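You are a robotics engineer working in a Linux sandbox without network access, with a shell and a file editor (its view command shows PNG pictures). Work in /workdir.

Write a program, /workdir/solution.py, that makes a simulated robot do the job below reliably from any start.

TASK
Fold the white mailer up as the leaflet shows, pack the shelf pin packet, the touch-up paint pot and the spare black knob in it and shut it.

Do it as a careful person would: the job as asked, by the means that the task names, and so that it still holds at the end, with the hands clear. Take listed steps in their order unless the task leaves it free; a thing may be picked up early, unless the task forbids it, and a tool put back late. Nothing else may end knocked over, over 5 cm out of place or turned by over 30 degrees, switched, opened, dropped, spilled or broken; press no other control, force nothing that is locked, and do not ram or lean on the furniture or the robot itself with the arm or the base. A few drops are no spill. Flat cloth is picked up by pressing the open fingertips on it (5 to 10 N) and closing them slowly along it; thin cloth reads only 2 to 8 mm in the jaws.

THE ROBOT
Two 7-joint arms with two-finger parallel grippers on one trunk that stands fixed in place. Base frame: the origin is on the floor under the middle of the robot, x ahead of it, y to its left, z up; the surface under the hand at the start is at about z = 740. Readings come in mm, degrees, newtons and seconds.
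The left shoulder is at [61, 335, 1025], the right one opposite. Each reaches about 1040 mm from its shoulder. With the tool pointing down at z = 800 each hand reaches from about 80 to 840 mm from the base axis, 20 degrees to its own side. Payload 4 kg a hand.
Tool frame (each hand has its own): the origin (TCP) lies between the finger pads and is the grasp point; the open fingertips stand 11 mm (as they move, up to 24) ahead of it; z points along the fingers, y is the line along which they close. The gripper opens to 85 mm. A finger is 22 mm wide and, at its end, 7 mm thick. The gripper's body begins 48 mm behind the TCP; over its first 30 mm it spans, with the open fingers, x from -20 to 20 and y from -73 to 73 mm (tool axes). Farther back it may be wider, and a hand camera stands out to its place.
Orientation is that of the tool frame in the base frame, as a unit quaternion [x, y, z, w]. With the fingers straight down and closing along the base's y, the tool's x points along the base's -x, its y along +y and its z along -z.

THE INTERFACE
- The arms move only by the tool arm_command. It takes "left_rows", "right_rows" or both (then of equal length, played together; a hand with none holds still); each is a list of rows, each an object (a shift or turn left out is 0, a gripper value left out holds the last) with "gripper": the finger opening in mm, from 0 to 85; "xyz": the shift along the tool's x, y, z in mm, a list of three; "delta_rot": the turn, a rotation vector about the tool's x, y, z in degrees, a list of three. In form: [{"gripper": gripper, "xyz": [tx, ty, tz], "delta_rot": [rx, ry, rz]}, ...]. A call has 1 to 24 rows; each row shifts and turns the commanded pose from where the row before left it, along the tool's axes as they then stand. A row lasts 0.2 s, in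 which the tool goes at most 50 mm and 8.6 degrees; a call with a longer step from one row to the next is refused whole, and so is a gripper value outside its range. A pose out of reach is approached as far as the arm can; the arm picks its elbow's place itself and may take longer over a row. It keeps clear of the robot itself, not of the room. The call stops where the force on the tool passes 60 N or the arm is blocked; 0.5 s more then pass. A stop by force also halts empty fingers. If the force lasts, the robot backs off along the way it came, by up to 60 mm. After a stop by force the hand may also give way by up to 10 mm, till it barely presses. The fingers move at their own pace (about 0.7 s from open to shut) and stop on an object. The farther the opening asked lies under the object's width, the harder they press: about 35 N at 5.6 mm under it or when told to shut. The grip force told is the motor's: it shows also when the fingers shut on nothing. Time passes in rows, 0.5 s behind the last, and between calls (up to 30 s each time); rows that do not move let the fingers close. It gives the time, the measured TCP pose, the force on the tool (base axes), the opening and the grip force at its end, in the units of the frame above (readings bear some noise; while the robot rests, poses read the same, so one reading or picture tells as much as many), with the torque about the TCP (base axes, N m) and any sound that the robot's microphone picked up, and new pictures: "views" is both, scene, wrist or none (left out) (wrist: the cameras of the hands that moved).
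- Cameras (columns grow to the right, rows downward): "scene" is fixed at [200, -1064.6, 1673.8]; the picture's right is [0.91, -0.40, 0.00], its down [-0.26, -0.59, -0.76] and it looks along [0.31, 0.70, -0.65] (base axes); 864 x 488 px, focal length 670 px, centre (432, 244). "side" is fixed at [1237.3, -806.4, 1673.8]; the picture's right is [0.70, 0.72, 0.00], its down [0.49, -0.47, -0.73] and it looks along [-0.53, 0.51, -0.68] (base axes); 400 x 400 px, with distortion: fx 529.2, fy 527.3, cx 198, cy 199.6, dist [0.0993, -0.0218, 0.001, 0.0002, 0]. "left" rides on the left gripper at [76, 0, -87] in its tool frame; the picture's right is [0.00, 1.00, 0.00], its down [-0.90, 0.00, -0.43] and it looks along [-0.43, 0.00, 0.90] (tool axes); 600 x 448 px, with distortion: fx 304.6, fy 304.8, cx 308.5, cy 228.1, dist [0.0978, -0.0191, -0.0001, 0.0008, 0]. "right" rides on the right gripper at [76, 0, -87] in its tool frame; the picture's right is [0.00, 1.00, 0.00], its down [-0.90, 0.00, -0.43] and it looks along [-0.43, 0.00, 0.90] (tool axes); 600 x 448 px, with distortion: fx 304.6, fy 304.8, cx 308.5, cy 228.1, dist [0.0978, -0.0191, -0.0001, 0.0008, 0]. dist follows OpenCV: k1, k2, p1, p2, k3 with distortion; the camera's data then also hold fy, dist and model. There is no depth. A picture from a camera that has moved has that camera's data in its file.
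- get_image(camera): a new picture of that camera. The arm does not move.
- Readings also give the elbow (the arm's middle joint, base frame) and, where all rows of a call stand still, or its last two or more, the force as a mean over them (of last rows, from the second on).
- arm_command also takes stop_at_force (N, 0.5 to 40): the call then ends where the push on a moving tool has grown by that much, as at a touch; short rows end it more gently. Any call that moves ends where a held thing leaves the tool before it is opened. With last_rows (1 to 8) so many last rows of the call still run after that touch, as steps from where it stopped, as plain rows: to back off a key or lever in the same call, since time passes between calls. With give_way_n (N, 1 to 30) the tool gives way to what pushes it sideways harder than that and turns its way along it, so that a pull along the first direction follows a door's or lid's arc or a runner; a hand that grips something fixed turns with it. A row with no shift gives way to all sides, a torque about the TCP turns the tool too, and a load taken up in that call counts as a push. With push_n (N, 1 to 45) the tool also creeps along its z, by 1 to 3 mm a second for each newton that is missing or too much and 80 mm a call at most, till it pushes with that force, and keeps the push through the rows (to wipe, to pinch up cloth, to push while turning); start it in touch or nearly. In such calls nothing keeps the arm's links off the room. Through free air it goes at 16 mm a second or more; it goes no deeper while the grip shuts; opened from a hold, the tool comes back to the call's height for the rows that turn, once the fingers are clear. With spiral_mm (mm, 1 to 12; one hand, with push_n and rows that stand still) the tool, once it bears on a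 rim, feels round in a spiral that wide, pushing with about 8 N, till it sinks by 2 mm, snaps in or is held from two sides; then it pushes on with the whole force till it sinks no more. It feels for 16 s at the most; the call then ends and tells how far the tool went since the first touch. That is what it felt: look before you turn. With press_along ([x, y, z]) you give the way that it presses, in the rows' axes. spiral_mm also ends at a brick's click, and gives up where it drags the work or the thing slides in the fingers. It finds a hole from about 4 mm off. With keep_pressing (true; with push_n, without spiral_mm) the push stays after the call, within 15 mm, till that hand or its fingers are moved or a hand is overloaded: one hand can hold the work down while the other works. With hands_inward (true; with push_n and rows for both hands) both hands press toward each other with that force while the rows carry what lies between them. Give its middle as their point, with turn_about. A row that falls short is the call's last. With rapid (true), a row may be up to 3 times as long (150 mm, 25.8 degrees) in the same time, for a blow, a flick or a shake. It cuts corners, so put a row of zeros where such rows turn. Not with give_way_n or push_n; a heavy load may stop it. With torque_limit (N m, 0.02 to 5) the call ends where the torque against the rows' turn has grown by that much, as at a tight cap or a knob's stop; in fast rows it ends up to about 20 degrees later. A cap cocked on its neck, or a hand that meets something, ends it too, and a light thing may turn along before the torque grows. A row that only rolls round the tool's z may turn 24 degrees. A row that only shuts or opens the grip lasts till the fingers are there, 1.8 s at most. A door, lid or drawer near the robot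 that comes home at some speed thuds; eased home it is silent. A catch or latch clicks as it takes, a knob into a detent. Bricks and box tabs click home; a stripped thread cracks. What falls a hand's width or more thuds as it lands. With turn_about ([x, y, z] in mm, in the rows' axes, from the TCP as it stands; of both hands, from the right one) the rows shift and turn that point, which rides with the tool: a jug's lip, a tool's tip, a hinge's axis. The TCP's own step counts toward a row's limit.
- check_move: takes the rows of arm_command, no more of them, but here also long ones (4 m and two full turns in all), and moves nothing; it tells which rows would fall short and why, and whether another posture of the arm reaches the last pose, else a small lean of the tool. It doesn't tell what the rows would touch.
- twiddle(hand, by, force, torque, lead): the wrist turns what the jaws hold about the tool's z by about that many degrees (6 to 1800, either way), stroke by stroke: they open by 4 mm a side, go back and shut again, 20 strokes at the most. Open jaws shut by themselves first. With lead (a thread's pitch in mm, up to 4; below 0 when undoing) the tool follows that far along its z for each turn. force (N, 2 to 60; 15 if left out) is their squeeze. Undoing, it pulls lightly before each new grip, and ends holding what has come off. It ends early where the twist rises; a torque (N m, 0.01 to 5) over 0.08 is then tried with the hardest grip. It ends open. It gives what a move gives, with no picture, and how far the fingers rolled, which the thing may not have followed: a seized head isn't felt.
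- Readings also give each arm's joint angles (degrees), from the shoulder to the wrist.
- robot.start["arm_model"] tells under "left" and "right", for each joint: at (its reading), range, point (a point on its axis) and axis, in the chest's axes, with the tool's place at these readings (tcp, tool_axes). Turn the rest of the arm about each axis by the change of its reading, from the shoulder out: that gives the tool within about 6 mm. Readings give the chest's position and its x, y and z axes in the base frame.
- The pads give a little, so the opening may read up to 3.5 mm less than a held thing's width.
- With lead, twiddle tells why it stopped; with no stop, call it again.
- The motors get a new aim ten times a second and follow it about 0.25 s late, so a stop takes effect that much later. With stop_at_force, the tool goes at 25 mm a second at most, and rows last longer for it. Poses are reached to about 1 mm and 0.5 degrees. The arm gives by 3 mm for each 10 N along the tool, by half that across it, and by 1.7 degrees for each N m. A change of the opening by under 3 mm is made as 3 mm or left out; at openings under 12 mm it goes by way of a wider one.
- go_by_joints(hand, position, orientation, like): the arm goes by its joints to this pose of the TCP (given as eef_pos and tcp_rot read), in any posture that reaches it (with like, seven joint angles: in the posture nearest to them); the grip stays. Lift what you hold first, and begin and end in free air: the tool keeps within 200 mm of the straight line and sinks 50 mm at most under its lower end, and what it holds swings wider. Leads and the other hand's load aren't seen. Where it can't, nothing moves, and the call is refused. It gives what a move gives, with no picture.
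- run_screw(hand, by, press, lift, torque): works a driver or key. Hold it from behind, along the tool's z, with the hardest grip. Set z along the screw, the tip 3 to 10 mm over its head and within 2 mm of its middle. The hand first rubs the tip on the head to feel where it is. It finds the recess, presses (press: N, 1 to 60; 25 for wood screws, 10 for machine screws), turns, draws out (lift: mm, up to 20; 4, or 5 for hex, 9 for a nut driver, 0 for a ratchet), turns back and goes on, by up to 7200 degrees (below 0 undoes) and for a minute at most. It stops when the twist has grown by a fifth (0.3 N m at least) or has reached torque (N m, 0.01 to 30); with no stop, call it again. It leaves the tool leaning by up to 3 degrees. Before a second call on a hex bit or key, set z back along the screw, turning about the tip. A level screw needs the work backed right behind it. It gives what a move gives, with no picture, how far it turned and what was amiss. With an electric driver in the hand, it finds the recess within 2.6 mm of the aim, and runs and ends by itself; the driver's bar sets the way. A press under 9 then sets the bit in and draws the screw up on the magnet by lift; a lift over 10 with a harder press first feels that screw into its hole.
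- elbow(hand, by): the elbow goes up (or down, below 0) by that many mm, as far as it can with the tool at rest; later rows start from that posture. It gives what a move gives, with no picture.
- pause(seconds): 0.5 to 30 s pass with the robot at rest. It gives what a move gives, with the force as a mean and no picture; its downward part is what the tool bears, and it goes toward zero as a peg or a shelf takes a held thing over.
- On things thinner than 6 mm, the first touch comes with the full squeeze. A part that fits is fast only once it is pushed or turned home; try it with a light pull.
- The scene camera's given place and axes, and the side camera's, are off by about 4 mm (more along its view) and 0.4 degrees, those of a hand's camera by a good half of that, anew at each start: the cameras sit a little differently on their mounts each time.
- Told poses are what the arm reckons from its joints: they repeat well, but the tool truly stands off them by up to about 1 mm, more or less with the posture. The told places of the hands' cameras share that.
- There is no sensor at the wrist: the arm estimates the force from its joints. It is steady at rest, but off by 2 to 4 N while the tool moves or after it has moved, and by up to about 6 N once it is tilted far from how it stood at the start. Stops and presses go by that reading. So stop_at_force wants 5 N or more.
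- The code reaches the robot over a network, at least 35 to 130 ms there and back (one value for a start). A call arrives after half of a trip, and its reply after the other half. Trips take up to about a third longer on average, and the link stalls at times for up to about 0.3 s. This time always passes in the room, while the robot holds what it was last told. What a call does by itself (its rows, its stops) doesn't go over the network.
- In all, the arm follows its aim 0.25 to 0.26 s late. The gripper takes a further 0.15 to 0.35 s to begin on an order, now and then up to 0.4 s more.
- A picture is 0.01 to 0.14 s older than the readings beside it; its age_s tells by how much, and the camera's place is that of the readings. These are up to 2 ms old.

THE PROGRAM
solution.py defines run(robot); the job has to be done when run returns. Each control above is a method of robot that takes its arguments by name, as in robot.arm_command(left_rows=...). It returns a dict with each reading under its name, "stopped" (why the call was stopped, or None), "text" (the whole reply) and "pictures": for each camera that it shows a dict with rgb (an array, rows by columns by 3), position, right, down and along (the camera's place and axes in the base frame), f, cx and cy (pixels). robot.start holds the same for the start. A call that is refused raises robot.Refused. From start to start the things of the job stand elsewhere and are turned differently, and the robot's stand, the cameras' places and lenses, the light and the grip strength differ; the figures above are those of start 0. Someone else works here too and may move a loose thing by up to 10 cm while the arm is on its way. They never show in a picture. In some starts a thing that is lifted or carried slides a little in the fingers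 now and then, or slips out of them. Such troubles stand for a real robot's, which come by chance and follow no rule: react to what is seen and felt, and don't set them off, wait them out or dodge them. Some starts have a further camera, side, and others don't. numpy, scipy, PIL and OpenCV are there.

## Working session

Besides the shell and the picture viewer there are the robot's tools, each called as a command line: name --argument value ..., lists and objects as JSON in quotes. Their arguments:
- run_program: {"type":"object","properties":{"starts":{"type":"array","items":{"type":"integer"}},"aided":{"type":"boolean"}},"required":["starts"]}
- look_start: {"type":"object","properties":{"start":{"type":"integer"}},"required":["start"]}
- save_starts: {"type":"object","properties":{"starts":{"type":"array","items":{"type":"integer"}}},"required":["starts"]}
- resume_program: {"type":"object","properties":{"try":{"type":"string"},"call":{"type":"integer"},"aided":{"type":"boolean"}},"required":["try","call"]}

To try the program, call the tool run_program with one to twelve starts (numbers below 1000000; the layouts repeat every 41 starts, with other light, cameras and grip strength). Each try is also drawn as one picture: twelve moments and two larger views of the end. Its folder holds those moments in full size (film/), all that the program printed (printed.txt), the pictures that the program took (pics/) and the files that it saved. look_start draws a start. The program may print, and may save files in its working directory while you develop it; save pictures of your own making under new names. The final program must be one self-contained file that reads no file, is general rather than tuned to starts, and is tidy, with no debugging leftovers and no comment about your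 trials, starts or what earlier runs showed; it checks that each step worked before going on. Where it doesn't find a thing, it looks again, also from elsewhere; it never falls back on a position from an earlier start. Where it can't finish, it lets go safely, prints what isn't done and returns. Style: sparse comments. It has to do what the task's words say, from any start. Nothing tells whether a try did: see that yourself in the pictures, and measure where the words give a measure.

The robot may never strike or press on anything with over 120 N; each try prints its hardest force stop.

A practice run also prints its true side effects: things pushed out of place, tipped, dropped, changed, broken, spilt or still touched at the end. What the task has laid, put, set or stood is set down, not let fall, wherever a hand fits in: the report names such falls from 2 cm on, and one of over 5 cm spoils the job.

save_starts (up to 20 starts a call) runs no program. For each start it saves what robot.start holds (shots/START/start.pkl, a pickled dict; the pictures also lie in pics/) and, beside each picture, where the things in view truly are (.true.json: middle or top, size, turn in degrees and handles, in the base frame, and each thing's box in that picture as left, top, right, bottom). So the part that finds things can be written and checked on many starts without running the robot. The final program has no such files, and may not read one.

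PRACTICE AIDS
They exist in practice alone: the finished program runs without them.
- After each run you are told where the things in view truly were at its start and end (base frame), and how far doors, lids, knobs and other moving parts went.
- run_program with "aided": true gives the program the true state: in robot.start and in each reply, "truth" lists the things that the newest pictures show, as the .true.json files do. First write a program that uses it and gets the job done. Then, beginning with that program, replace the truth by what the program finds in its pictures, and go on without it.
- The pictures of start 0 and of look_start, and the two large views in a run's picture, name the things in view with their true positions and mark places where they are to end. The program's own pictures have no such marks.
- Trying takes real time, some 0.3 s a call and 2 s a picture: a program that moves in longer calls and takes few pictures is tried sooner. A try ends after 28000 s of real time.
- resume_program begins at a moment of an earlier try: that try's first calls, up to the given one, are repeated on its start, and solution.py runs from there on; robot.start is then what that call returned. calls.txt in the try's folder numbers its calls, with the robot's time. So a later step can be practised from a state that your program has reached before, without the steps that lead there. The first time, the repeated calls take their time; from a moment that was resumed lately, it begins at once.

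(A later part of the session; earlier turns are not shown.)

```bash
cd /workdir && cat src/a_geom.py src/b_arms.py src/c_view.py
```

```text
import math
import re
from contextlib import suppress
from functools import partial

import cv2
import numpy as np
from scipy import ndimage, optimize
from scipy.spatial.transform import Rotation

HANDS = ('left', 'right')
EX, EY, UP = np.eye(3)
TABLE = 740


class Failed(Exception):
    pass


class OutOfReach(Failed):
    pass


def vec(*a):
    return np.array(a, float)


def sind(a):
    return np.sin(np.radians(a))


def cosd(a):
    return np.cos(np.radians(a))


def wrap(a):
    return (a + 180) % 360 - 180


def turn(axis, degrees):
    return Rotation.from_rotvec(np.radians(degrees) * np.asarray(axis, float)).as_matrix()


def heading(a):
    return vec(cosd(a), sind(a), 0)


def bearing_of(way):
    return math.degrees(math.atan2(way[1], way[0]))


def aim(camera, toward=0, lean=0):
    """Hand attitude: the bearing of its camera, and a lean of its body toward a bearing."""
    return vec(camera, -lean * sind(toward), lean * cosd(toward))


def matrix(att):
    upright = np.column_stack([heading(att[0]), heading(att[0] - 90), -UP])
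    return turn([att[1], att[2], 0], 1) @ upright


def attitude(R):
    axis = np.cross(UP, -R[:, 2])
    size = np.linalg.norm(axis)
    tilt = axis / max(size, 1e-9) * math.degrees(math.atan2(size, -R[2, 2]))
    x = turn(tilt, -1) @ R[:, 0]
    return vec(bearing_of(x), tilt[0], tilt[1])


def turned(att, *turns):
    R = matrix(att)
    for axis, degrees in turns:
        R = turn(axis, degrees) @ R
    return attitude(R)


TCP = vec(0, 0, 0)
TIP = vec(0, 0, 24)
WRIST = vec(0, 0, -310)


class Spot:
    """A point of the hand (tool frame) at a place, with an attitude and an opening."""

    def __init__(self, at, att, point=TIP, grip=None):
        self.at, self.att = np.asarray(at, float), np.asarray(att, float)
        self.point, self.grip = np.asarray(point, float), grip

    def moved(self, by, grip=None):
        return Spot(self.at + by, self.att, self.point, self.grip if grip is None else grip)

    def place_of(self, point):
        return self.at + (point - self.point) @ matrix(self.att).T


class Frame:
    """An upright frame on the table."""

    def __init__(self, x, y, z, yaw):
        self.origin, self.yaw = vec(x, y, z), yaw
        self.axes = turn(UP, yaw)

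    def out(self, p):
        return np.asarray(p, float) @ self.axes.T + self.origin

    def into(self, p):
        return (np.asarray(p, float) - self.origin) @ self.axes

    def spot(self, at, att, point=TIP, grip=None):
        tilt = self.axes[:2, :2] @ att[1:]
        return Spot(self.out(at), vec(att[0] + self.yaw, *tilt), point, grip)


SIDE = {'left': 1, 'right': -1}
OTHER = {'left': 'right', 'right': 'left'}
SHOULDER = {hand: vec(61, 335 * side, 1025) for hand, side in SIDE.items()}
REACH = 700
SHUT = 4


def sole(att):
    """How far the lowest corner of the shut fingertips lies under their middle."""
    R = matrix(att)
    return 11 * abs(R[2, 0]) + 9.5 * abs(R[2, 1])


def fingertip(opening):
    """How far the fingertips stand ahead of the TCP."""
    return math.sqrt(57.5 ** 2 - (opening / 2 - 5.7) ** 2) - 33


def stretch(hand, spot):
    """From the shoulder to the wrist."""
    return spot.place_of(WRIST) - SHOULDER[hand]


def reachable(hand, spot):
    """A spot in free air, drawn toward the shoulder as far as the arm needs."""
    arm = stretch(hand, spot)
    excess = 1 - math.sqrt(max(REACH ** 2 - arm[2] ** 2, 0)) / max(np.hypot(*arm[:2]), 1)
    return spot.moved(-max(excess, 0) * vec(*arm[:2], 0))


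def unwound(hand, att):
    """The same attitude with its roll inside the range of that wrist."""
    least = 135 * SIDE[hand]
    return vec((att[0] - least) % 360 + least, att[1], att[2])


class Arms:
    """Turns spots into rows and keeps track of what each hand was told."""

    def __init__(self, robot):
        self.robot, self.now, self.clicks = robot, robot.start, 0
        self.pos, self.att = {}, {}
        for hand in HANDS:
            self.adopt(hand)

    def measured(self, hand):
        return np.array(self.now[hand + '_eef_pos']), Rotation.from_quat(self.now[hand + '_tcp_rot']).as_matrix()

    def adopt(self, hand):
        self.pos[hand], R = self.measured(hand)
        self.att[hand] = unwound(hand, attitude(R))

    def told(self, hand, point=TIP):
        return self.pos[hand] + matrix(self.att[hand]) @ point

    def where(self, hand, point=TIP):
        p, R = self.measured(hand)
        return p + R @ point

    def force(self, hand):
        return np.array(self.now[hand + '_force'])

    def width(self, hand):
        return self.now[hand + '_gripper_width']

    def twisted(self, hand):
        """Passing near a straight wrist or an upright shoulder can leave the arm wound half round."""
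        return max(abs(angle) for angle in self.now[hand + '_joint angles'][0:5:2]) > 115

    def shifted(self, hand, by, grip=None):
        return Spot(self.pos[hand] + by, self.att[hand], TCP, grip)

    def path(self, hand, spots, step, swing):
        p, att, poses = self.pos[hand], self.att[hand], []
        for s in spots:
            a0, a1, p0 = att, unwound(hand, s.att), p + matrix(att) @ s.point
            angle = abs(a1[0] - a0[0]) + np.linalg.norm(a1[1:] - a0[1:])
            way = np.linalg.norm(s.at - p0) + np.radians(angle) * np.linalg.norm(s.point)
            n = max(1, math.ceil(way / step - 1e-6), math.ceil(angle / swing - 1e-6))
            for t in np.arange(1, n + 1) / n:
                att = a0 + t * (a1 - a0)
                p = p0 + t * (s.at - p0) - matrix(att) @ s.point
                poses.append((p, att, s.grip))
        return poses

    def rows(self, hand, poses):
        p, R, rows = self.pos[hand], matrix(self.att[hand]), []
        for q, att, grip in poses:
            Q = matrix(att)
            rows.append({'xyz': (R.T @ (q - p)).tolist(),
                         'delta_rot': np.degrees(Rotation.from_matrix(R.T @ Q).as_rotvec()).tolist()})
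            if grip is not None:
                rows[-1]['gripper'] = float(grip)
            p, R = q, Q
        return rows

    def move(self, ways, step=40, swing=8, carrying=False, **options):
        """ways: spots by hand. Returns True where a touch that was asked for ended the move."""
        paths = {h: self.path(h, spots, step, swing) for h, spots in ways.items()}
        for _ in range(30):
            if not any(paths.values()):
                return False
            n = min(24, max(map(len, paths.values())))
            parts = {h: (p + p[-1:] * n)[:n] for h, p in paths.items() if p}
            before = {h: (self.pos[h], self.att[h], None) for h in HANDS}
            self.note(self.robot.arm_command(**{h + '_rows': self.rows(h, p) for h, p in parts.items()}, **options))
            text = self.now['text']
            if self.now['stopped']:
                for h in HANDS:
                    self.adopt(h)
                row = re.search(r'stopped in row (\d+).*left the tool', text)
                if not row and 'stop_at_force' in options:
                    return True
                if not row or carrying:
                    raise Failed(self.now['stopped'])
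                # Card that was only being pushed counted as held: go on, with the other hand's press restored.
                for h in HANDS:
                    rest = paths[h][min(int(row[1]), len(paths[h])) - 1:] if paths.get(h) else [before[h]]
                    paths[h] = self.rejoin(h, rest)
                continue
            for h, part in parts.items():
                self.pos[h], self.att[h] = part[-1][:2]
                paths[h] = paths[h][n:]
                if f'{h} hand out of reach' in text:
                    self.adopt(h)
                    if np.linalg.norm(self.pos[h] - part[-1][0]) > 15:
                        raise OutOfReach(f'out of reach of the {h} hand')
                    paths[h] = paths[h] and self.rejoin(h, paths[h])
        raise Failed('a move did not end')

    def rejoin(self, hand, poses):
        p, att, grip = poses[0]
        return self.path(hand, [Spot(p, att, TCP, grip)], 6, 4) + poses[1:]

    def note(self, reply):
        self.now = reply
        self.clicks += sum(sounds.count('click') for sounds in re.findall(r'heard: (.*)', reply['text']))

    def wait(self, seconds):
        self.note(self.robot.pause(seconds=seconds))

    def press(self, hand, force):
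        self.note(self.robot.arm_command(**{hand + '_rows': [{'xyz': [0, 0, 0]}] * 8}, push_n=force))
        self.back_off(hand)

    def back_off(self, *hands):
        """After a press by force the aim lies at an unknown depth, so the hands rise and are read anew."""
        self.move({hand: [self.shifted(hand, 36 * UP)] for hand in hands}, step=6)
        for hand in hands:
            self.adopt(hand)


CAMERA = vec(76, 0, -87)
BROWN = vec(0.61, 0.47, 0.37)
OWN_HAND = np.array([(268, 250), (340, 250), (358, 322), (425, 325), (600, 430), (600, 448), (0, 448), (0, 430),
                     (185, 325), (250, 322)])


class View:
    """A wrist picture, with its colours scaled so that the table is always the same brown."""

    def __init__(self, hand, picture, arms, error, table):
        self.hand, self.error = hand, error
        self.position = np.array(picture['position'], float)
        self.axes = np.column_stack([picture[k] for k in ('right', 'down', 'along')]).astype(float)
        self.focal = vec(picture['f'], picture.get('fy', picture['f']))
        self.centre = vec(picture['cx'], picture['cy'])
        self.dist = np.array(picture.get('dist', [0] * 5), float)
        rgb = cv2.GaussianBlur(picture['rgb'].astype(np.float32), (0, 0), 0.7)
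        self.seen = self.unhidden(rgb.shape[:2], arms)
        self.rgb = rgb * (BROWN / self.table_colour(rgb)).astype(np.float32)
        self.rate(table)

    def rate(self, table):
        """white is 1 on card and 0 on the table, in shade too. card is 1 for yes, -1 for no and 0 for unknown."""
        r, g, b = np.moveaxis(np.log(self.rgb + 0.02), -1, 0)
        self.white = np.clip(1 - 2.1 * abs(r - b) - 4 * np.maximum(abs(g - 0.48 * r - 0.52 * b) - 0.05, 0), 0, 1)
        lit = np.clip(self.rgb.max(2) / 0.08 - 2, 0, 1)
        self.plain, cluttered = self.seen, 0
        if table:
            ground = self.ground()
            # The cloth's hem and checks would pass for card.
            self.white = np.where(table.at(table.cloth, ground) < 12, ndimage.grey_opening(self.white, 9), self.white)
            cluttered = table.at(table.standing, ground) < 26
            self.plain = self.seen * (table.at(table.inside, ground) > 6) * ~cluttered
        card = np.clip((self.white - np.where(self.plain, 0.38, 0.62)) / 0.15, -1, 1)
        self.card = np.minimum(card, lit * (1 - cluttered)) * self.seen

    def ground(self):
        """Where each pixel's ray meets the plane of the table."""
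        pixels = np.indices(self.seen.shape)[::-1].reshape(2, -1).T
        flat = cv2.undistortPoints(((pixels - self.centre) / self.focal)[:, None], np.eye(3), self.dist)[:, 0]
        rays = np.column_stack([flat, np.ones(len(flat))]) @ self.axes.T
        ends = self.position + rays * (TABLE - self.position[2]) / np.minimum(rays[:, 2:], -0.01)
        return ends.reshape(*self.seen.shape, 3)

    def table_colour(self, rgb):
        pixels = rgb[:320, 100:-100][self.seen[:320, 100:-100] > 0]
        r, g, b = pixels.T
        brown = pixels[(r > 1.18 * g) & (g > 1.12 * b) & (b > 0.4 * r) & (r > 50)]
        if len(brown) < 500:
            return BROWN * max(np.percentile(rgb, 97), 1)
        redness = brown[:, 0] / brown[:, 1]
        return np.median(brown[redness > np.percentile(redness, 85) - 0.08], 0)

    def unhidden(self, size, arms):
        mask = np.ones(size, np.uint8)
        apart = np.sign(OWN_HAND[:, :1] - 304) * (1.2, 0) * max(arms.width(self.hand) - SHUT, 0)
        cv2.fillPoly(mask, [(OWN_HAND + apart).astype(np.int32)], 0)
        other = OTHER[self.hand]
        joints = [arms.where(other, vec(x, 0, z)) for x, z in ((0, 15), (0, -45), (25, -130), (0, -310))]
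        joints.append(arms.now[other + '_elbow'])
        steps = np.linspace(0, 4, 50)
        balls = np.column_stack([np.interp(steps, range(5), c) for c in np.array(joints).T])
        depths = (balls - self.position) @ self.axes[:, 2]
        for uv, depth, radius in zip(self.project(balls), depths, np.interp(steps, range(5), [25, 80, 95, 65, 70])):
            if depth > radius:
                cv2.circle(mask, tuple(int(c) for c in uv), int(self.focal[0] * radius / depth), 0, -1)
        return mask

    def project(self, points, error=None):
        error = self.error[self.hand] if error is None else error
        local = ((np.asarray(points, float) - self.position) @ self.axes - error[:3]) @ turn(error[3:], 1)
        x, y = np.moveaxis(local[..., :2] / np.maximum(local[..., 2:], 1), -1, 0)
        k1, k2, p1, p2, k3 = self.dist
        r2 = np.minimum(x * x + y * y, 2.5)
        k = 1 + r2 * (k1 + r2 * (k2 + r2 * k3))
        x, y = np.clip(x, -3, 3), np.clip(y, -3, 3)
        bent = [x * k + 2 * p1 * x * y + p2 * (r2 + 2 * x * x), y * k + p1 * (r2 + 2 * y * y) + 2 * p2 * x * y]
        return self.centre + self.focal * np.stack(bent, -1)

    def read(self, image, uv):
        uv = np.asarray(uv, np.float32)
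        shaped = uv if uv.ndim == 3 else uv[None]
        out = cv2.remap(image.astype(np.float32), shaped[..., 0], shaped[..., 1], cv2.INTER_LINEAR)
        return out if uv.ndim == 3 else out[0]

    def cover(self, solids):
        """The pixels that these convex solids hide."""
        mask, pixels = np.zeros_like(self.seen), np.round(self.project(np.vstack(solids)) * 16).astype(np.int32)
        for corners in np.split(pixels, np.cumsum([len(solid) for solid in solids[:-1]], dtype=int)):
            cv2.fillConvexPoly(mask, cv2.convexHull(corners), 1, shift=4)
        return mask

    def edges(self, uv, normals, reach):
        """For each point, how far along its normal the white falls most steeply, and by how much."""
        steps = np.arange(-reach - 2, reach + 2.1, 0.5)
        line = uv[:, None] + normals[:, None] * steps[:, None]
        profile = self.read(self.white, line)
        fall = profile[:, :-4] - profile[:, 4:]
        steps, row = steps[2:-2], np.arange(len(uv))
        best = np.argmax((fall * (1 - 0.4 * (steps / reach) ** 2))[:, 2:-2], 1) + 2
        near = best[:, None] + np.arange(-2, 3)
        weight = np.maximum(fall[row[:, None], near] - 0.5 * fall[row, best][:, None], 1e-9)
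        clear = self.read(self.seen, line).min(1) > 0.99
        return (steps[near] * weight).sum(1) / weight.sum(1), fall[row, best] * clear
```

```bash
cd /workdir && cat src/d_mailer.py src/e_things.py src/f_route.py
```

```text
def whole(*half):
    return list(half) + [(-x, y) for x, y in half[::-1]]


def die_cut():
    """Each panel of the flat mailer: its parent, a point of its crease, the way it points from there, its outline."""
    cut = {'base': (None, (0, 0), (0, 1), whole((88.3, -56.5), (88.3, 56.5))),
           'front': ('base', (0, -56.5), (0, -1), whole((85, -115), (85, -56.5))),
           'back': ('base', (0, 56.5), (0, 1), whole((85, 56.5), (85, 115))),
           'lid': ('back', (0, 115.6), (0, 1), whole((77, 115), (77, 225.2))),
           'tuck': ('lid', (0, 225.2), (0, 1), whole((73, 225.2), (73, 256), (70, 267), (62, 275), (51, 278)))}
    for side in (1, -1):
        def add(name, parent, crease, *outline):
            cut[name] = (parent, (side * crease, 0), (side, 0), [(side * x, y) for x, y in outline])

        add(('outer', side), 'base', 88.3, (88.3, -57.5), (147.4, -57.5), (147.4, 57.5), (88.3, 57.5))
        add(('top', side), ('outer', side), 147.4, (147.4, -53.5), (154.1, -53.5), (154.1, 53.5), (147.4, 53.5))
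        add(('inner', side), ('top', side), 154.1, (154.1, -53), (211, -50.5), (211, 50.5), (154.1, 53))
        add(('wing', side), 'lid', 77, (77, 116), (92, 121), (104, 131), (116, 146), (127, 164), (127, 201), (77, 218))
        for end, wall in ((-1, 'front'), (1, 'back')):
            add(('ear', side, end), wall, 85,
                *[(x, end * y) for x, y in ((85, 59), (137, 59), (137, 97), (112, 111), (85, 112.5))])
    return {name: (parent, vec(*crease, 1.5), np.cross(vec(*way, 0), UP), np.array([(x, y, 1.5) for x, y in outline]))
            for name, (parent, crease, way, outline) in cut.items()}


PANELS = die_cut()
SIDE_WALL = ('outer', 'top', 'inner')
GLARE = 0.9


def rim(corners, spacing=6):
    """Points along an outline, clear of its corners, with the outline's direction at each."""
    points, ways = [], []
    for a, b in zip(corners, np.roll(corners, -1, 0)):
        length = np.linalg.norm(b - a)
        n = int(length / spacing)
        points += [a + (b - a) * (k + 1) / (n + 1) for k in range(n)]
        ways += [(b - a) / length] * n
    return np.array(points), np.array(ways)


RIMS = {name: rim(panel[3]) for name, panel in PANELS.items()}


def panel_poses(frame, folds):
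    poses = {None: (frame.axes, frame.origin)}
    for name, (parent, crease, axis, _) in PANELS.items():
        R, t = poses[parent]
        if folds.get(name):
            bend = turn(axis, folds[name])
            R, t = R @ bend, t + R @ (crease - bend @ crease)
        poses[name] = R, t
    return poses


def slabs(frame, folds):
    poses = panel_poses(frame, folds)
    return [np.vstack([panel[3] + 1.5 * UP, panel[3] - 1.5 * UP]) @ poses[name][0].T + poses[name][1]
            for name, panel in PANELS.items()]


def faces(view, frame, folds):
    """The side of each panel that is turned to the camera. Only that is white; the cut edges are brown."""
    poses, out = panel_poses(frame, folds), {}
    for name, panel in PANELS.items():
        R, t = poses[name]
        up = 1.5 * UP * np.sign((view.position - t - R @ panel[3][0]) @ R[:, 2])
        out[name] = (panel[3] + up) @ R.T + t, up, R, t
    return out


def shape(view, frame, folds):
    return view.cover([face[0] for face in faces(view, frame, folds).values()])


def silhouette(view, frame, folds):
    """Points of the card that bound its picture: by panel, with their pixels and outward normals."""
    cover, points, pixels, normals = shape(view, frame, folds), {}, [], []
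    for name, (_, up, R, t) in faces(view, frame, folds).items():
        middle, ways = RIMS[name]
        centre = view.project((middle + up) @ R.T + t)
        along = view.project((middle + up + ways) @ R.T + t) - centre
        normal = along[:, ::-1] * (1, -1) / np.linalg.norm(along, axis=1, keepdims=True)
        ahead, behind = (view.read(cover, centre + d * normal) for d in (2, -3))
        normal *= np.where(ahead > behind, -1, 1)[:, None]
        outside, inside, beyond = (view.read(cover, centre + d * normal) for d in (2, -3, 5))
        # An upright outer face is lit by the table, and takes on its colour.
        dim = up[2] < 0 and (R @ up)[2] < 0.7
        keep = (inside > 0.95) & (outside + beyond < 0.05) & (np.linalg.norm(along, axis=1) > 0.25) & (not dim)
        points[name] = (middle + up)[keep]
        pixels.append(centre[keep])
        normals.append(normal[keep])
    return points, np.vstack(pixels), np.vstack(normals)


def fit_mailer(views, frame, folds, loose=(), calibrate=False):
    """Fits the outline to edges in the views. Returns the frame, the folds and the share of the outline met."""
    error = views[0].error
    hands = sorted({view.hand for view in views})
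    prior = [vec(*frame.origin[:2], frame.yaw), [folds[name] for name in loose], np.full(len(hands), GLARE)]
    spread = [(50, 50, 20), [4] * len(loose), [0.3] * len(hands)]
    if calibrate:
        prior.append(np.zeros(6 * len(hands)))
        spread.append((1.5, 1.5, 2, 0.2, 0.2, 0.2) * len(hands))
    cuts, prior, spread = np.cumsum([len(p) for p in prior[:3]]), np.concatenate(prior), np.concatenate(spread)

    def unpack(p):
        place, angles, glare, errors = np.split(p, cuts)
        errors = dict(zip(hands, errors.reshape(-1, 6))) if calibrate else error
        angles = {**folds, **dict(zip(loose, angles))}
        return Frame(*place[:2], TABLE, place[2]), angles, dict(zip(hands, glare)), errors

    def misses(p, marks):
        place, angles, glare, errors = unpack(p)
        poses, out = panel_poses(place, angles), []
        for view, points, pixels, normals, good in marks:
            world = np.vstack([q @ poses[name][0].T + poses[name][1] for name, q in points.items()])
            out.append((((view.project(world, errors[view.hand]) - pixels) * normals).sum(1) + glare[view.hand])[good])
        return np.concatenate(out)

    def softened(p, marks, scale):
        miss = misses(p, marks)
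        return np.concatenate([np.sign(miss) * scale * np.sqrt(np.log1p((miss / scale) ** 2)), (p - prior) / spread])

    p = prior
    for reach in (9, 6, 4, 3):
        place, angles, _, errors = unpack(p)
        error.update(errors)
        marks, total = [], 0
        for view in views:
            points, pixels, normals = silhouette(view, place, angles)
            if len(pixels):
                shift, fall = view.edges(pixels, normals, reach)
                plain = view.read(view.plain, pixels + 5 * normals) > 0.99
                marks.append((view, points, pixels + shift[:, None] * normals, normals, plain & (fall > 0.15)))
                total += np.count_nonzero(plain)
        if sum(mark[4].sum() for mark in marks) < 25:
            return frame, folds, 0
        p = optimize.least_squares(softened, p, x_scale=np.minimum(spread, 2), args=(marks, reach / 4), max_nfev=10).x
    place, angles, _, errors = unpack(p)
    error.update(errors)
    return place, angles, np.count_nonzero(abs(misses(p, marks)) < 2) / total


def search_mailer(views, folds, around, radius, yaws):
    """The frame near a place where the low parts of the mailer match the views best."""
    cell, half = 4, 110
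    steps = np.arange(-half - radius // cell, half + radius // cell + 1) * cell
    x, y = np.meshgrid(steps, steps)
    table = np.stack([x, y, 0 * x], -1) + around
    maps = [view.read(view.card, view.project(table)) for view in views]
    best = (-np.inf, None)
    for yaw in yaws:
        solids, score = slabs(Frame(*around, yaw), folds), 0
        for view, seen in zip(views, maps):
            low, high = np.zeros((2, 2 * half + 1, 2 * half + 1), np.uint8)
            for corners in solids:
                rays = corners - view.position
                cast = view.position + rays * ((around[2] - view.position[2]) / rays[:, 2:]) - around
                outline = cv2.convexHull(np.round(cast[:, :2] / cell + half).astype(np.int32))
                cv2.fillConvexPoly(low if corners[:, 2].max() < TABLE + 80 else high, outline, 1)
            ring = cv2.dilate(low, np.ones((9, 9), np.uint8)) * (1 - low) * (1 - cv2.dilate(high, np.ones((7, 7), np.uint8)))
            weights = low / low.sum() - ring / max(ring.sum(), 1)
            score = score + cv2.matchTemplate(seen, weights.astype(np.float32), cv2.TM_CCORR)
        _, top, _, (i, j) = cv2.minMaxLoc(score)
        if top > best[0]:
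            best = (top, Frame(*table[j + half, i + half], yaw))
    return best[1]


def gauge(views, frame, folds, names, angles):
    """The folds with these panels at the angle that matches the views best; where that cannot be seen, unchanged."""
    def score(trial):
        change = abs(trial[names[0]] - folds[names[0]])
        return sum((view.card * shape(view, frame, trial)).sum() for view in views) - 2 * change

    return max([folds] + [{**folds, **dict.fromkeys(names, angle)} for angle in angles], key=score)


def locate_mailer(views, frame, folds, doubtful, radius, swing):
    """The mailer's frame near the one given, its folds, and the share of its outline that the views bear out."""
    locked = [side for side in (1, -1) if folds['inner', side] == 90]
    fixed = [('ear', side, end) for side in locked for end in (1, -1)] + ['front', 'back'] * (len(locked) == 2)
    lean = [] if folds['back'] < 45 else ['lid'] if locked else ['back']
    loose = [name for name in folds if name in lean or folds[name] and name not in fixed and name[0] not in SIDE_WALL]

    def refine(place):
        seen = folds
        for name in lean:
            seen = gauge(views, place, seen, [name], folds[name] + np.arange(-15, 16, 3))
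        for names in doubtful:
            seen = gauge(views, place, seen, names, range(-20 if names[0][0] == 'ear' else 0, 91, 5))
        return fit_mailer(views, place, seen, loose)

    fits, seen = [refine(frame)], folds
    for _ in range(3):
        last = frame
        fits.append(refine(search_mailer(views, seen, frame.origin, radius, frame.yaw + np.arange(-swing, swing + 1, 4))))
        (frame, seen, _), radius, swing = fits[-1], 24, 8
        if np.linalg.norm(frame.origin - last.origin) < 5:
            break
    return max(fits, key=lambda fit: fit[2])


PACKET, POT, KNOB = 'shelf pin packet', 'paint pot', 'black knob'


def rings(*levels):
    return np.array([radius * heading(a) + z * UP for radius, z in levels for a in range(0, 360, 20)])


SOLIDS = {PACKET: np.array([(x, y, z) for x in (-26, 26) for y in (-18, 18) for z in (0, 20)], float),
          POT: rings((17, 0), (18, 30)), KNOB: rings((10, 0), (15, 17), (15, 25))}
RADIUS = {PACKET: 30, POT: 18, KNOB: 15}


def likeness(view, name, hidden):
    """From -1 to 1: yellow for the packet, colourless for the other two."""
    r, g, b = np.moveaxis(view.rgb, -1, 0)
    if name == PACKET:
        like = np.minimum((g - 1.27 * b) / (g + 0.1) / 0.1 - 2, (r - 0.75 * g) / 0.05)
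    else:
        like = 3 - (np.maximum(r, g) - b) / (r + b + 0.15) / 0.035
    return np.clip(like, -1, 1) * view.seen * (1 - hidden)


def match_thing(views, likes, name, frame):
    """Slides the thing to where it covers most of its colour. Returns its frame and how well it fits, up to 1."""
    def tally(place, margin=0):
        solid = Frame(*place[:2], TABLE, place[2]).out(SOLIDS[name])
        covers = [view.cover([solid]) for view in views]
        if margin:
            covers = [cv2.dilate(c, np.ones((margin, margin), np.uint8)) - c for c in covers]
        return sum(cv2.mean(like, c)[0] * cv2.countNonZero(c) for like, c in zip(likes, covers)), covers

    place = vec(*frame.origin[:2], frame.yaw)
    ways = np.diag([1, 1, 3])[:3 if name == PACKET else 2]
    if name == PACKET:
        place = max((vec(*place[:2], yaw) for yaw in range(0, 180, 15)), key=lambda p: tally(p)[0])
    best = tally(place)[0]
    for step in (4, 4, 2, 2, 1, 1, 0.5):
        for trial in np.vstack([ways, -ways]) * step:
            score = tally(place + trial)[0]
            if score > best:
                best, place = score, place + trial
    means = []
    for margin in (0, 9):
        score, covers = tally(place, margin)
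        means.append(score / max(sum(cv2.mean(abs(like), c)[0] * cv2.countNonZero(c) for like, c in zip(likes, covers)), 150))
    return Frame(*place[:2], TABLE, place[2]), (means[0] - means[1]) / 2


def find_things(views, names, mailer, table):
    """The frames of those of the named things that the views show on the table."""
    hidden = [cv2.dilate(view.cover(mailer), np.ones((5, 5), np.uint8)) for view in views]
    found = {}
    for kind in ([n for n in names if n == PACKET], [n for n in names if n != PACKET]):
        if not kind:
            continue
        likes = [likeness(view, kind[0], h) for view, h in zip(views, hidden)]
        seen = sum(view.read(like, view.project(table.cells + 18 * UP)) for view, like in zip(views, likes))
        size = RADIUS[kind[-1]] / table.cell
        score = cv2.GaussianBlur(seen, (0, 0), 0.5 * size) - cv2.GaussianBlur(seen, (0, 0), 1.4 * size)
        score *= (table.inside > 0) & (table.cloth > 0) & (table.standing > 0)
        fits = []
        for k in range(len(kind) + 3):
            _, top, _, (i, j) = cv2.minMaxLoc(score)
            cv2.circle(score, (i, j), int(1.8 * size), 0, -1)
            if top > 0.25:
                fits += [(*match_thing(views, likes, name, Frame(*table.cells[j, i], 0)), name) for name in kind]
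        for frame, quality, name in sorted(fits, key=lambda fit: -fit[1]):
            apart = all(np.linalg.norm(frame.origin - other.origin) > 25 for other in found.values())
            if quality > 0.55 and apart and name not in found:
                found[name] = frame
    return found


class Table:
    """Distance maps of the table top: inward from its rim, and outward from cloth and from what stands on it."""
    cell = 4

    def __init__(self, views, mailer):
        y, x = np.meshgrid(np.arange(-760, 480, self.cell), np.arange(200, 1000, self.cell))
        self.cells = np.stack([x, y, 0 * x + TABLE], -1).astype(float)
        brown, green, card, seen = np.zeros((4, *x.shape))
        for view in views:
            r, g, b = np.moveaxis(view.rgb + 0.01, -1, 0)
            uv = view.project(self.cells)
            bare = view.seen * (1 - view.cover(mailer))
            brown += view.read(bare * (abs(r / g - 1.31) < 0.08) * (abs(g / b - 1.28) < 0.12) * (r > 0.3), uv)
            green += self.green(view, mailer)
            card += view.read(view.seen - bare, uv)
            seen += view.read(bare, uv)
        top = self.hull(ndimage.binary_opening(brown > np.maximum(0.5, 0.4 * seen), iterations=3))
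        cloth = self.hull(green > 0)
        self.inside = -self.distance(top)
        self.near = np.percentile([x[column, 0].min() for column in top.T if column.any()], 30)
        beyond = (self.inside < 0) & (x > self.near + 330)
        taken = (self.inside > 0) & (brown < 0.5) & (card < 0.5) & (x > self.near + 330) | beyond
        self.cloth = self.distance(cloth)
        self.standing = self.distance(ndimage.binary_opening(taken & ~cloth, iterations=9))

    def green(self, view, mailer):
        r, g, b = np.moveaxis(view.rgb + 0.01, -1, 0)
        green = view.read(view.seen * (1 - view.cover(mailer)) * (g > 1.12 * r) * (g > b), view.project(self.cells))
        return ndimage.binary_opening(ndimage.binary_closing(green > 0.5, iterations=2), iterations=3)

    def follow_cloth(self, view, mailer):
        self.cloth = self.distance((self.cloth < 0) | self.green(view, mailer) & (self.cloth < 100))

    @staticmethod
    def hull(mask):
        parts, count = ndimage.label(mask)
        sizes = np.bincount(parts.ravel())
        points = np.argwhere(mask & (sizes[parts] > 250))[:, ::-1]
        out = np.zeros(mask.shape, np.uint8)
        if len(points):
            cv2.fillConvexPoly(out, cv2.convexHull(points.astype(np.int32)), 1)
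        return out > 0

    def distance(self, mask):
        if not mask.any():
            return np.full(mask.shape, 1000.0)
        return self.cell * (ndimage.distance_transform_edt(~mask) - ndimage.distance_transform_edt(mask))

    def at(self, field, points):
        index = (np.asarray(points)[..., :2] - self.cells[0, 0, :2]) / self.cell
        return ndimage.map_coordinates(field, np.moveaxis(index, -1, 0), order=1, mode='nearest')


def patch(x0, x1, y0, y1):
    return np.array([(x, y, 0) for x in (x0, x1) for y in (y0, y1)], float)


class Router:
    """Finds ways for the mailer over the table that keep it off the things, the leaflet and the cloth."""

    def __init__(self, table, things, folds):
        self.table = table
        self.solid = np.clip(20 - table.standing, 0, 30)
        for name, frame in things.items():
            self.solid += np.clip(RADIUS[name] + 16 - np.linalg.norm(table.cells - frame.origin, axis=2), 0, None)
        self.cloth = np.clip(10 - table.cloth, 0, None) * 0.06
        self.void = np.clip(25 - table.inside, 0, 40) * 0.3
        self.shape = [slab for slab in slabs(Frame(0, 0, 0, 0), folds) if slab[:, 2].min() < 35]

    def load(self, field, shapes, yaw):
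        """For each place of the mailer, how much of the field these shapes cover."""
        half = 90
        kernel = np.zeros((2 * half + 1,) * 2, np.float32)
        for corners in shapes:
            cells = (corners @ turn(UP, yaw).T)[:, 1::-1] / self.table.cell + half
            cv2.fillConvexPoly(kernel, cv2.convexHull(np.round(cells).astype(np.int32)), 1)
        return cv2.filter2D(field.astype(np.float32), -1, kernel, borderType=cv2.BORDER_REPLICATE)

    def strain(self, yaw, wrists):
        """How far arms would be cramped or stretched, each with its wrist at a point of the mailer's frame."""
        lengths = [np.linalg.norm(self.table.cells + turn(UP, yaw) @ wrist - SHOULDER[hand], axis=2) for hand, wrist in wrists]
        return sum((length - np.clip(length, 295, REACH + 15)) ** 2 for length in lengths)

    def passing(self, yaw):
        return self.load(self.solid + self.cloth, self.shape, yaw) + self.load(self.void, [PANELS['base'][3]], yaw)

    def ending(self, yaw, xs, ys, zones, wrists=()):
        """xs and ys: least, best and most. zones: patches the hands need, with weights for things and cloth."""
        cells = self.table.cells
        arm = np.linalg.norm((cells + 85 * EY - SHOULDER['left'])[..., :2], axis=2)
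        cost = 2 * self.passing(yaw) + self.strain(yaw, wrists) + 0.5 * np.clip(arm - (REACH - 20), 0, None) ** 2
        for values, (least, best, most) in zip(np.moveaxis(cells, -1, 0), (xs, ys)):
            cost += 0.002 * (values - best) ** 2 + 0.5 * (values - np.clip(values, least, most)) ** 2
        for zone, solid, cloth in zones:
            cost += self.load(solid * self.solid + cloth * np.clip(8 - self.table.cloth, 0, 20), [zone], yaw)
        return cost

    def gain(self, start, yaw, wishes):
        """How much better the best place is than the present one."""
        return self.table.at(self.ending(start.yaw, *wishes), start.origin[None])[0] - self.ending(yaw, *wishes).min()

    def way(self, start, yaw, wishes, wrists=()):
        swing, best = wrap(yaw - start.yaw), (np.inf, None)
        stride = 0.015 * (np.arange(-8, 9) * self.table.cell) ** 2
        ending = self.ending(yaw, *wishes)
        for swing in [swing] + [swing - 360 * np.sign(swing)] * bool(abs(swing) > 110):
            yaws = start.yaw + swing * np.r_[[0] * 4, np.linspace(0, 1, math.ceil(abs(swing) / 10) + 1), [1] * 4]
            ahead = [ending]
            for a in yaws[-2::-1]:
                least = ndimage.grey_erosion(ndimage.grey_erosion(ahead[0], structure=-stride[:, None]), structure=-stride[None])
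                ahead.insert(0, least + 0.5 * (self.passing(a) + self.strain(a, wrists)))
            place, frames = start.origin, []
            for a, costs in zip(yaws, ahead):
                costs = costs + 0.015 * np.sum((self.table.cells - place) ** 2, 2)
                last, place = place, self.table.cells[np.unravel_index(costs.argmin(), costs.shape)]
                steps = 1 + int(np.linalg.norm(place - last) / 30)
                frames += [Frame(*between, a) for between in np.linspace(last, place, steps + 1)[1:]]
            total = self.table.at(ahead[0], start.origin[None])[0] + abs(swing)
            if total < best[0]:
                best = (total, frames)
        return best[1]
```

```bash
cd /workdir && cat src/g_bench.py src/i_pack.py src/j_shut.py src/k_job.py src/l_run.py
```

```text
PARK = {'left': vec(510, 400, 1080), 'right': vec(510, -520, 1080)}
POSTURE = [-19, 16, -45, 86, 11, 82, -26]


class Bench:
    """What is known of the table, and the moves that find it out."""

    def __init__(self, robot):
        self.robot, self.arms = robot, Arms(robot)
        self.error = {hand: np.zeros(6) for hand in HANDS}
        self.box, self.table, self.things, self.packed = None, None, {}, set()
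        self.folds, self.tabs = dict.fromkeys(PANELS, 0), {1: 0, -1: 0}

    def go(self, hand, *spots, **options):
        return self.arms.move({hand: list(spots)}, **options)

    def ease(self, hand, *spots, step=5, swing=8, force=22):
        """A move that should meet no more than the spring of the card."""
        if self.go(hand, *spots, step=step, swing=swing, stop_at_force=force):
            raise Failed('the card is caught')

    def lift(self, hand, by=50):
        self.go(hand, self.arms.shifted(hand, UP * 15), step=5)
        self.go(hand, reachable(hand, self.arms.shifted(hand, UP * by)))

    def mailer(self):
        return slabs(self.box, self.folds)

    def travel(self, ways, again=True):
        """Each hand goes to its spot over the top of everything; an arm that winds up on the way starts afresh."""
        self.settle(*filter(self.arms.twisted, ways))
        clear = max([TABLE + 50] + [slab[:, 2].max() for slab in self.mailer()]) + 45 if self.box else TABLE + 280
        routes = {}
        for hand, spot in ways.items():
            start, end = self.arms.told(hand), spot.place_of(TIP)
            over = [Spot([*start[:2], max(start[2], clear)], self.arms.att[hand]),
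                    Spot([*end[:2], max(end[2], clear)], spot.att, grip=spot.grip)]
            routes[hand] = [reachable(hand, s) for s in over] + [spot]
        try:
            self.arms.move(routes)
            awry = list(filter(self.arms.twisted, ways))
        except OutOfReach:
            if not again:
                raise
            awry = list(ways)
        if awry and again:
            self.settle(*awry)
            self.travel(ways, False)

    def settle(self, *hands):
        """The arms rise and take the elbow-up posture from which each step starts."""
        hands = [hand for hand in hands if np.linalg.norm(self.arms.pos[hand] - PARK[hand]) > 5]
        rise = {hand: TABLE + 320 - self.arms.pos[hand][2] for hand in hands}
        with suppress(OutOfReach):
            self.arms.move({hand: [reachable(hand, self.arms.shifted(hand, UP * rise[hand]))] for hand in hands if rise[hand] > 20})
        waiting = sorted(hands, reverse=True) * 2
        while waiting:
            hand = waiting.pop(0)
            try:
                self.arms.note(self.robot.go_by_joints(hand=hand, position=PARK[hand].tolist(),
                                                       orientation=[1, 0, 0, 0], like=POSTURE))
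                waiting = [h for h in waiting if h != hand]
            except self.robot.Refused:
                with suppress(OutOfReach):
                    self.go(hand, Spot(PARK[hand], self.arms.att[hand], TCP))
            self.arms.adopt(hand)

    def view(self, hand):
        self.arms.wait(0.5)
        return View(hand, self.robot.get_image(camera=hand)['pictures'][hand], self.arms, self.error, self.table)

    def look(self, hand, target, eye, bearings=range(0, 360, 30)):
        """A picture of the target from this far off it, at the bearing that neither cramps nor stretches the arm."""
        def pose(bearing):
            sight = matrix(aim(bearing)) @ vec(-sind(10), 0, cosd(10))
            axis = np.cross(eye, sight) / np.linalg.norm(eye)
            return Spot(target + eye, turned(aim(bearing), (axis, math.degrees(1))), CAMERA, SHUT)

        spot = min(map(pose, bearings), key=lambda s: abs(np.hypot(*stretch(hand, s)[:2]) - 490))
        self.travel({hand: reachable(hand, spot)})
        return self.view(hand)

    def look_round(self, looks):
        views = []
        for hand, x, y, bearing in looks:
            self.settle(OTHER[hand])
            views.append(self.look(hand, vec(x, y, TABLE), 450 * UP - 80 * heading(bearing), [bearing]))
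        return views

    def survey(self):
        """Finds the flat mailer and the things, and trues the hand cameras on the mailer's outline."""
        views = []
        for looks in ([('right', 650, -330, -15), ('right', 560, -200, 85), ('left', 560, -40, -100), ('left', 680, 40, 0)],
                      [('left', 480, 150, 20), ('left', 760, 170, -20), ('right', 480, -250, 30), ('right', 760, -150, 20)]):
            views += self.look_round(looks)
            box = search_mailer(views, {}, vec(560, -150, TABLE), 300, range(0, 360, 4))
            box, _, share = fit_mailer(views, box, {}, calibrate=True)
            if share > 0.7:
                self.box = box
                self.table = Table(views, self.mailer())
                self.things = find_things(views, list(SOLIDS), self.mailer(), self.table)
                if len(self.things) == len(SOLIDS):
                    return
        if not self.box:
            raise Failed('the mailer was not found')

    def read_mailer(self, views, doubtful, radius=120, swing=40, least=0.65):
        """Updates the mailer's place and its doubtful folds. Returns whether the views bear them out."""
        box, folds, share = locate_mailer(views, self.box, self.folds, doubtful, radius, swing)
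        if share > least:
            self.box = box
            self.table.follow_cloth(views[0], self.mailer())
            self.folds.update({name: min(folds[name], 92) for names in doubtful for name in names})
        return share > least

    def aside(self, hand):
        return Spot([490, self.box.origin[1] + 400 * SIDE[hand], TABLE + 280], aim(0, 90 * SIDE[hand], 10), grip=SHUT)

    def glance(self, hand, x=0, y=-15, height=400, at=None):
        """A picture of the mailer from over this point of it."""
        target = self.box.out([*(at or (x, y)), 0])
        return self.look(hand, target, self.box.out([x, y, height]) - target, [self.box.yaw - 90, self.box.yaw + 90])

    def inspect(self, hand, *doubtful, y=-15, also=None):
        """Finds the mailer anew, from other sides too where one look is not enough. Returns the view from over it."""
        if np.linalg.norm((self.arms.pos[OTHER[hand]] - self.box.origin)[:2]) < 380:
            self.travel({OTHER[hand]: self.aside(OTHER[hand])})
        for _ in range(3):
            expected, views = self.box, [self.glance(hand, 0, y)] + [self.glance(hand, *eye, at=(0, 0)) for eye in also or []]
            if not self.read_mailer(views, doubtful):
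                views += [self.glance(hand, x, y, 470) for x, y in ((-110, -40), (110, 40))]
                if not self.read_mailer(views, doubtful, 240, 88, 0.45):
                    raise Failed('the mailer was not found again')
            if np.linalg.norm(self.box.origin - expected.origin) < 40:
                break
        return views[0]


# How each thing is held: the hand's lean, the height of the hold and its depth on the pads.
HOLDS = {PACKET: (25, 11.5, 5), POT: (12, 20, 8), KNOB: (12, 20, 8)}
# Places in the box that the hand can reach between the lid's wings.
SLOTS = np.array([(1, 24, 3), (-25, -22, 3), (26, -22, 3)])
FLOOR = np.stack([*np.meshgrid(np.arange(-76, 77), np.arange(-50, 51)), np.full((101, 153), 22)], -1)


def hand_points(opening):
    """Points on the outside of the hand (tool frame)."""
    half = opening / 2
    sections = [(0, -11, 11, half + 11), (22, -11, 11, half + 13), (48, -18, 18, half + 32), (89, -20, 20, 75),
                (107, -55, 100, 45), (145, -55, 100, 45), (230, -50, 50, 50)]
    return np.array([(x, y, fingertip(opening) - back) for back, low, high, wide in sections
                     for x in np.linspace(low, high, 4) for y in np.linspace(-wide, wide, 7)])


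class Hold:
    """A way for the left hand to hold a thing."""

    def __init__(self, name, width, lean):
        self.name, self.width, self.lean = name, width, lean
        self.opening = width + 24

    def spot(self, place, bearing, up=0, grip=None):
        _, height, depth = HOLDS[self.name]
        return Spot(place + (height + up) * UP, aim(bearing, bearing, self.lean), vec(0, 0, fingertip(self.width) - depth), grip)


class Pack(Fold):
    load, floor, taken = None, None, np.zeros(FLOOR.shape[:2], bool)

    def turn_box(self):
        """Turns the box by its lid till its front faces the things."""
        near = self.table.near
        wishes = (near + 110, near + 130, 600), (-330, -120, -70), [(patch(-150, 150, -140, 60), 1, 0)]
        frames = self.router().way(self.box, 180, wishes)

        def at(frame, z=158, grip=None):
            return frame.spot([0, 57.5, z], aim(180), TIP, grip)

        self.travel({'left': self.aside('left')})
        self.travel({'right': at(self.box, 270, 50)})
        self.go('right', at(self.box, 240))
        self.go('right', at(self.box), step=15)
        self.pinch('right', at(self.box))
        self.box = frames[-1]
        self.go('right', *map(at, frames), step=15, swing=5, carrying=True)
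        self.go('right', at(self.box, grip=24))
        self.go('right', at(self.box, 260), step=20)

    def look_inside(self):
        """Returns where the floor of the box has changed since it was last looked at."""
        view = self.inspect('left')
        before, self.floor = self.floor, np.log(view.read(view.rgb, view.project(self.box.out(FLOOR))) + 0.03)
        change = self.floor - (self.floor if before is None else before)
        return ndimage.binary_opening(abs(change - np.median(change, (0, 1))).max(2) > 0.2, iterations=6)

    def free_slot(self):
        return min(SLOTS, key=lambda slot: max(self.taken[np.hypot(*(FLOOR - slot).T[:2]).T < 24].sum(), 200))

    def outside(self):
        return [name for name in SOLIDS if name not in self.packed]

    def seek(self, name):
        """Looks where the thing was last seen, then farther round."""
        places = [self.things[name].origin] if name in self.things else []
        views = []
        for place, height in [(p, 330) for p in places] + [(vec(x, y, TABLE), 450) for y in (120, -120) for x in (500, 720)]:
            views.append(self.look('left', place, height * UP))
            found = find_things(views[-2:], self.outside(), self.mailer(), self.table)
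            self.things.update(found)
            if name in found:
                return
        raise Failed(f'the {name} was not found')

    def room(self, hold, place, bearing):
        """How far the hand keeps from the box, the leaflet and the other things, and from the end of its reach."""
        spot = hold.spot(place, bearing)
        points = spot.place_of(hand_points(hold.opening))
        x, y, z = self.box.into(points).T
        gaps = [np.max([abs(x) - 92, abs(y) - 62, z - np.where(y > -5, 230, 65)], 0), self.table.at(self.table.standing, points)]
        for other in self.outside():
            if other != hold.name and other in self.things:
                gaps.append(np.maximum(np.hypot(*(points - self.things[other].origin).T[:2]) - RADIUS[other], z - 32))
        arm = np.linalg.norm(stretch('left', spot))
        return min(np.min(gaps), REACH + 22 - arm, arm - 270)

    def choose_hold(self, name):
        """The roomiest hold; a thing too far off for the usual lean gets a flatter one."""
        frame = self.things[name]
        if name == PACKET:
            ways = [(frame.yaw + 90 * k, (36, 52)[k % 2]) for k in range(4)]
        else:
            ways = [(bearing, 2 * RADIUS[name]) for bearing in range(0, 360, 15)]

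        def merit(option):
            hold, bearing = option
            roll = unwound('left', aim(bearing))[0]
            return min(self.room(hold, frame.origin, bearing), 20) - 0.01 * abs(roll - 450) - 0.6 * (hold.lean - HOLDS[name][0])

        return max(((Hold(name, width, lean), bearing) for bearing, width in ways for lean in (HOLDS[name][0], 38)), key=merit)

    def hover(self, name):
        """Brings the open hand over the thing, and follows it if it has been moved."""
        for _ in range(4):
            self.seek(name)
            for _ in range(3):
                (hold, bearing), last = self.choose_hold(name), self.things[name]
                self.travel({'left': hold.spot(last.origin, bearing, 70, hold.opening)})
                view = self.view('left')
                frame, quality = match_thing([view], [likeness(view, name, view.cover(self.mailer()))], name, last)
                if quality < 0.55:
                    break
                self.things[name] = frame
                swing = wrap(4 * (frame.yaw - last.yaw)) / 4
                if np.linalg.norm(frame.origin - last.origin) < 8 and abs(swing) < 10:
                    return hold, bearing + swing
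        raise Failed(f'the {name} did not stay in view')

    def pick(self, name):
        hold, bearing = self.hover(name)
        place = self.things[name].origin
        self.go('left', hold.spot(place, bearing, 36))
        if self.go('left', hold.spot(place, bearing), step=5, stop_at_force=14):
            raise Failed(f'the fingers landed on something beside the {name}')
        self.go('left', hold.spot(place, bearing, grip=hold.width - 8))
        if self.arms.width('left') < hold.width - 6.5:
            self.go('left', hold.spot(place, bearing, grip=0))
        if self.arms.width('left') < 15:
            raise Failed(f'the {name} is not between the fingers')
        self.load = hold, place, bearing
        self.go('left', hold.spot(place, bearing, 15), hold.spot(place, bearing, 36), step=8, carrying=True)

    def set_down(self, place, bearing, up):
        """Carries the load at this height to a place, lowers it and lets go."""
        hold, width = self.load[0], self.arms.width('left')
        self.go('left', hold.spot(place, bearing, up), step=20, swing=6, carrying=True)
        self.go('left', hold.spot(place, bearing, -1), step=5, stop_at_force=10, carrying=True)
        self.load = None
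        self.go('left', self.arms.shifted('left', 0, width + 10))
        self.go('left', self.arms.shifted('left', UP * 25), self.arms.shifted('left', UP * 90), step=12)

    def stow(self, name):
        self.pick(name)
        hold, place, bearing = self.load
        if hold.lean != HOLDS[name][0]:
            nearer = [place + (SHOULDER['left'] - place) * (1, 1, 0) * 0.2 + 30 * k * EY for k in (0, -1, 1, -2, 2, -3, 3)]
            place = max(nearer, key=lambda p: min(self.room(hold, p, bearing), 30, self.table.at(self.table.inside, [p])[0] - 20))
            self.things[name] = Frame(*place, 0)
            self.set_down(place, bearing, 36)
            return self.stow(name)
        porch, front = self.box.out([0, -125, 0]), self.box.yaw - 90
        self.go('left', hold.spot(porch, bearing, 36), hold.spot(porch, bearing, 76), hold.spot(porch, front, 76),
                step=20, swing=6, carrying=True)
        self.set_down(self.box.out(self.free_slot()), front, 73)
        self.go('left', hold.spot(porch, front, 130))


def on_tuck(lid, tuck, along, off=0):
    """Y and Z of a point on the tuck flap, at these folds of lid and flap."""
    return (56.5 - 109.6 * sind(lid) - along * sind(lid + tuck) + off * cosd(lid + tuck),
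            60.6 + 109.6 * cosd(lid) + along * cosd(lid + tuck) + off * sind(lid + tuck))


class Shut(Pack):
    def backstop(self):
        """The open right hand pushes the box square and within the left hand's reach, and stays against its back."""
        x, y, _ = self.box.origin
        end = Frame(x, max(-80, 392 - math.sqrt(635 ** 2 - (x - 61) ** 2), y + 10), TABLE, 180)
        start, att, point = Frame(x, y, TABLE, 180), aim(90, 90, 42), vec(-11, 0, fingertip(76))
        self.travel({'right': start.spot([0, 190, 240], att, point, 76), 'left': self.aside('left')})
        self.go('right', start.spot([0, 90, 42], att, point))
        self.go('right', end.spot([0, 58, 42], att, point), step=8)
        self.box = end

    def crease_tuck(self):
        def at(tuck, along=14, grip=None):
            return self.box.spot([0, *on_tuck(0, tuck, along)], aim(180, 270, tuck), TIP, grip)

        self.travel({'left': at(0, 95, 50)})
        self.go('left', at(0), step=10)
        self.pinch('left', at(0))
        self.go('left', *[at(tuck) for tuck in np.linspace(0, 80, 17)], carrying=True)
        self.folds['tuck'] = 44
        self.arms.wait(7)
        self.go('left', at(62), at(44), carrying=True)
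        self.go('left', at(44, grip=30))
        self.go('left', at(44, 90), step=15)

    def tuck_in(self):
        """One finger steers the flap behind the front wall while the other presses the lid down."""
        S, opening, lean = self.box.spot, 43, 15
        att, point = aim(180, 270, lean), vec(0, -opening / 2, fingertip(opening))

        def at(lid, tuck, along, clear=0):
            y, z = on_tuck(lid, tuck, along, 1.5 + max(0, 7.5 * cosd(lid + tuck - lean)) + clear)
            return S([0, y + np.interp(tuck, [50, 110], [0, 8]), z], att, point, opening)

        lid = min(self.folds['lid'], 50)
        self.travel({'left': at(lid, 44, 28, 40)})
        self.folds.update(lid=90, tuck=90)
        stages = [stage for stage in ((4, 58, 28), (14, 68, 29), (28, 76, 30), (42, 86, 31)) if stage[0] > lid]
        self.go('left', *[at(*stage) for stage in [(lid, 44, 28)] + stages], step=6)
        stages = (52, 105, 32), (57, 118, 31), (63, 118, 29), (69, 113, 26), (75, 105, 22)
        self.ease('left', *[at(*stage) for stage in stages], step=4, force=20)
        self.go('left', S([0, -57, 63], att, point), step=3)
        self.lift('left', 40)
        self.go('left', S([0, -40, 110], aim(180), grip=SHUT))
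        self.go('left', S([0, -40, 57], aim(180)), step=5)
        self.arms.wait(3)
        self.lift('left', 100)

    def shut(self):
        self.backstop()
        if self.folds['tuck'] < 25:
            self.crease_tuck()
        self.tuck_in()
        self.go('right', self.arms.shifted('right', -30 * EY), self.arms.shifted('right', vec(0, -90, 90)), step=15)


class Job(Shut):
    def __init__(self, robot):
        super().__init__(robot)
        self.troubles = Failed, robot.Refused

    def retreat(self):
        """Puts back what is carried, lets go of the card and takes both hands away."""
        for hand in HANDS:
            self.arms.adopt(hand)
        if self.load and self.arms.width('left') > 15 and self.arms.now['left_gripper_force'] > 8:
            _, place, bearing = self.load
            self.lift('left', 30)
            self.set_down(place, bearing, 76)
        self.load = None
        for hand in HANDS:
            if self.arms.told(hand)[2] < TABLE + 240:
                self.go(hand, self.arms.shifted(hand, 0, min(self.arms.width(hand) + 14, 85)))
                self.go(hand, reachable(hand, self.arms.shifted(hand, -90 * matrix(self.arms.att[hand])[:, 2])), step=15)

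    def stands(self, hand, panel, least, **where):
        self.inspect(hand, [panel], **where)
        return self.folds[panel] >= least

    def is_locked(self, hand):
        side = SIDE[hand]
        wall = [(part, side) for part in SIDE_WALL]
        self.inspect(hand, wall)
        angle = self.folds[wall[0]]
        self.folds.update(dict.fromkeys(wall, 90 if angle > 72 else 52 if angle > 22 else 0))
        if angle <= 72:
            self.tabs[side] = 0
        return self.tabs[side] >= 2

    def is_turned(self):
        self.look_inside()
        return abs(wrap(self.box.yaw - 180)) < 15

    def is_packed(self, name):
        changed = self.look_inside()
        if changed.sum() > 0.45 * math.pi * RADIUS[name] ** 2:
            self.taken = self.taken | changed
            self.packed.add(name)
        return name in self.packed

    def is_shut(self):
        look = partial(self.stands, 'right', 'lid', 86, also=[(0, 150, 330)])
        if look():
            return True
        self.folds['tuck'] = min(self.folds['tuck'], 48)
        return look()

    def steps(self):
        """What is to be done, the action, and its check."""
        yield 'raise the front wall', self.front_wall, partial(self.stands, 'right', 'front', 68, y=70, also=[(0, -60, 400)])
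        yield 'raise the back wall', self.back_wall, partial(self.stands, 'left', 'back', 75)
        for hand in ('right', 'left'):
            yield f'lock the side wall on the {hand}', partial(self.side, hand), partial(self.is_locked, hand)
        for hand in ('left', 'right'):
            yield f'fold the lid wing on the {hand}', partial(self.wing, hand), partial(self.stands, hand, ('wing', SIDE[hand]), 75)
        yield 'turn the box', self.turn_box, self.is_turned
        for name in SOLIDS:
            yield f'pack the {name}', partial(self.stow, name), partial(self.is_packed, name)
        yield 'shut the lid', self.shut, self.is_shut

    def achieve(self, what, action, check):
        for _ in range(5):
            try:
                action()
            except self.troubles as trouble:
                print(f'While trying to {what}: {trouble}')
                self.retreat()
            self.settle(*HANDS)
            if check():
                return
        raise Failed(f'five tries to {what} did not hold')


def run(robot):
    job = Job(robot)
    steps = list(job.steps())
    try:
        job.settle(*HANDS)
        job.survey()
        while steps:
            job.achieve(*steps[0])
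            steps.pop(0)
        print('The mailer is folded, packed and shut.')
    except job.troubles as trouble:
        print(f'Stopped: {trouble}. Not done:', ', '.join(step[0] for step in steps))
        with suppress(*job.troubles):
            job.retreat()
    with suppress(*job.troubles):
        job.settle(*HANDS)
```

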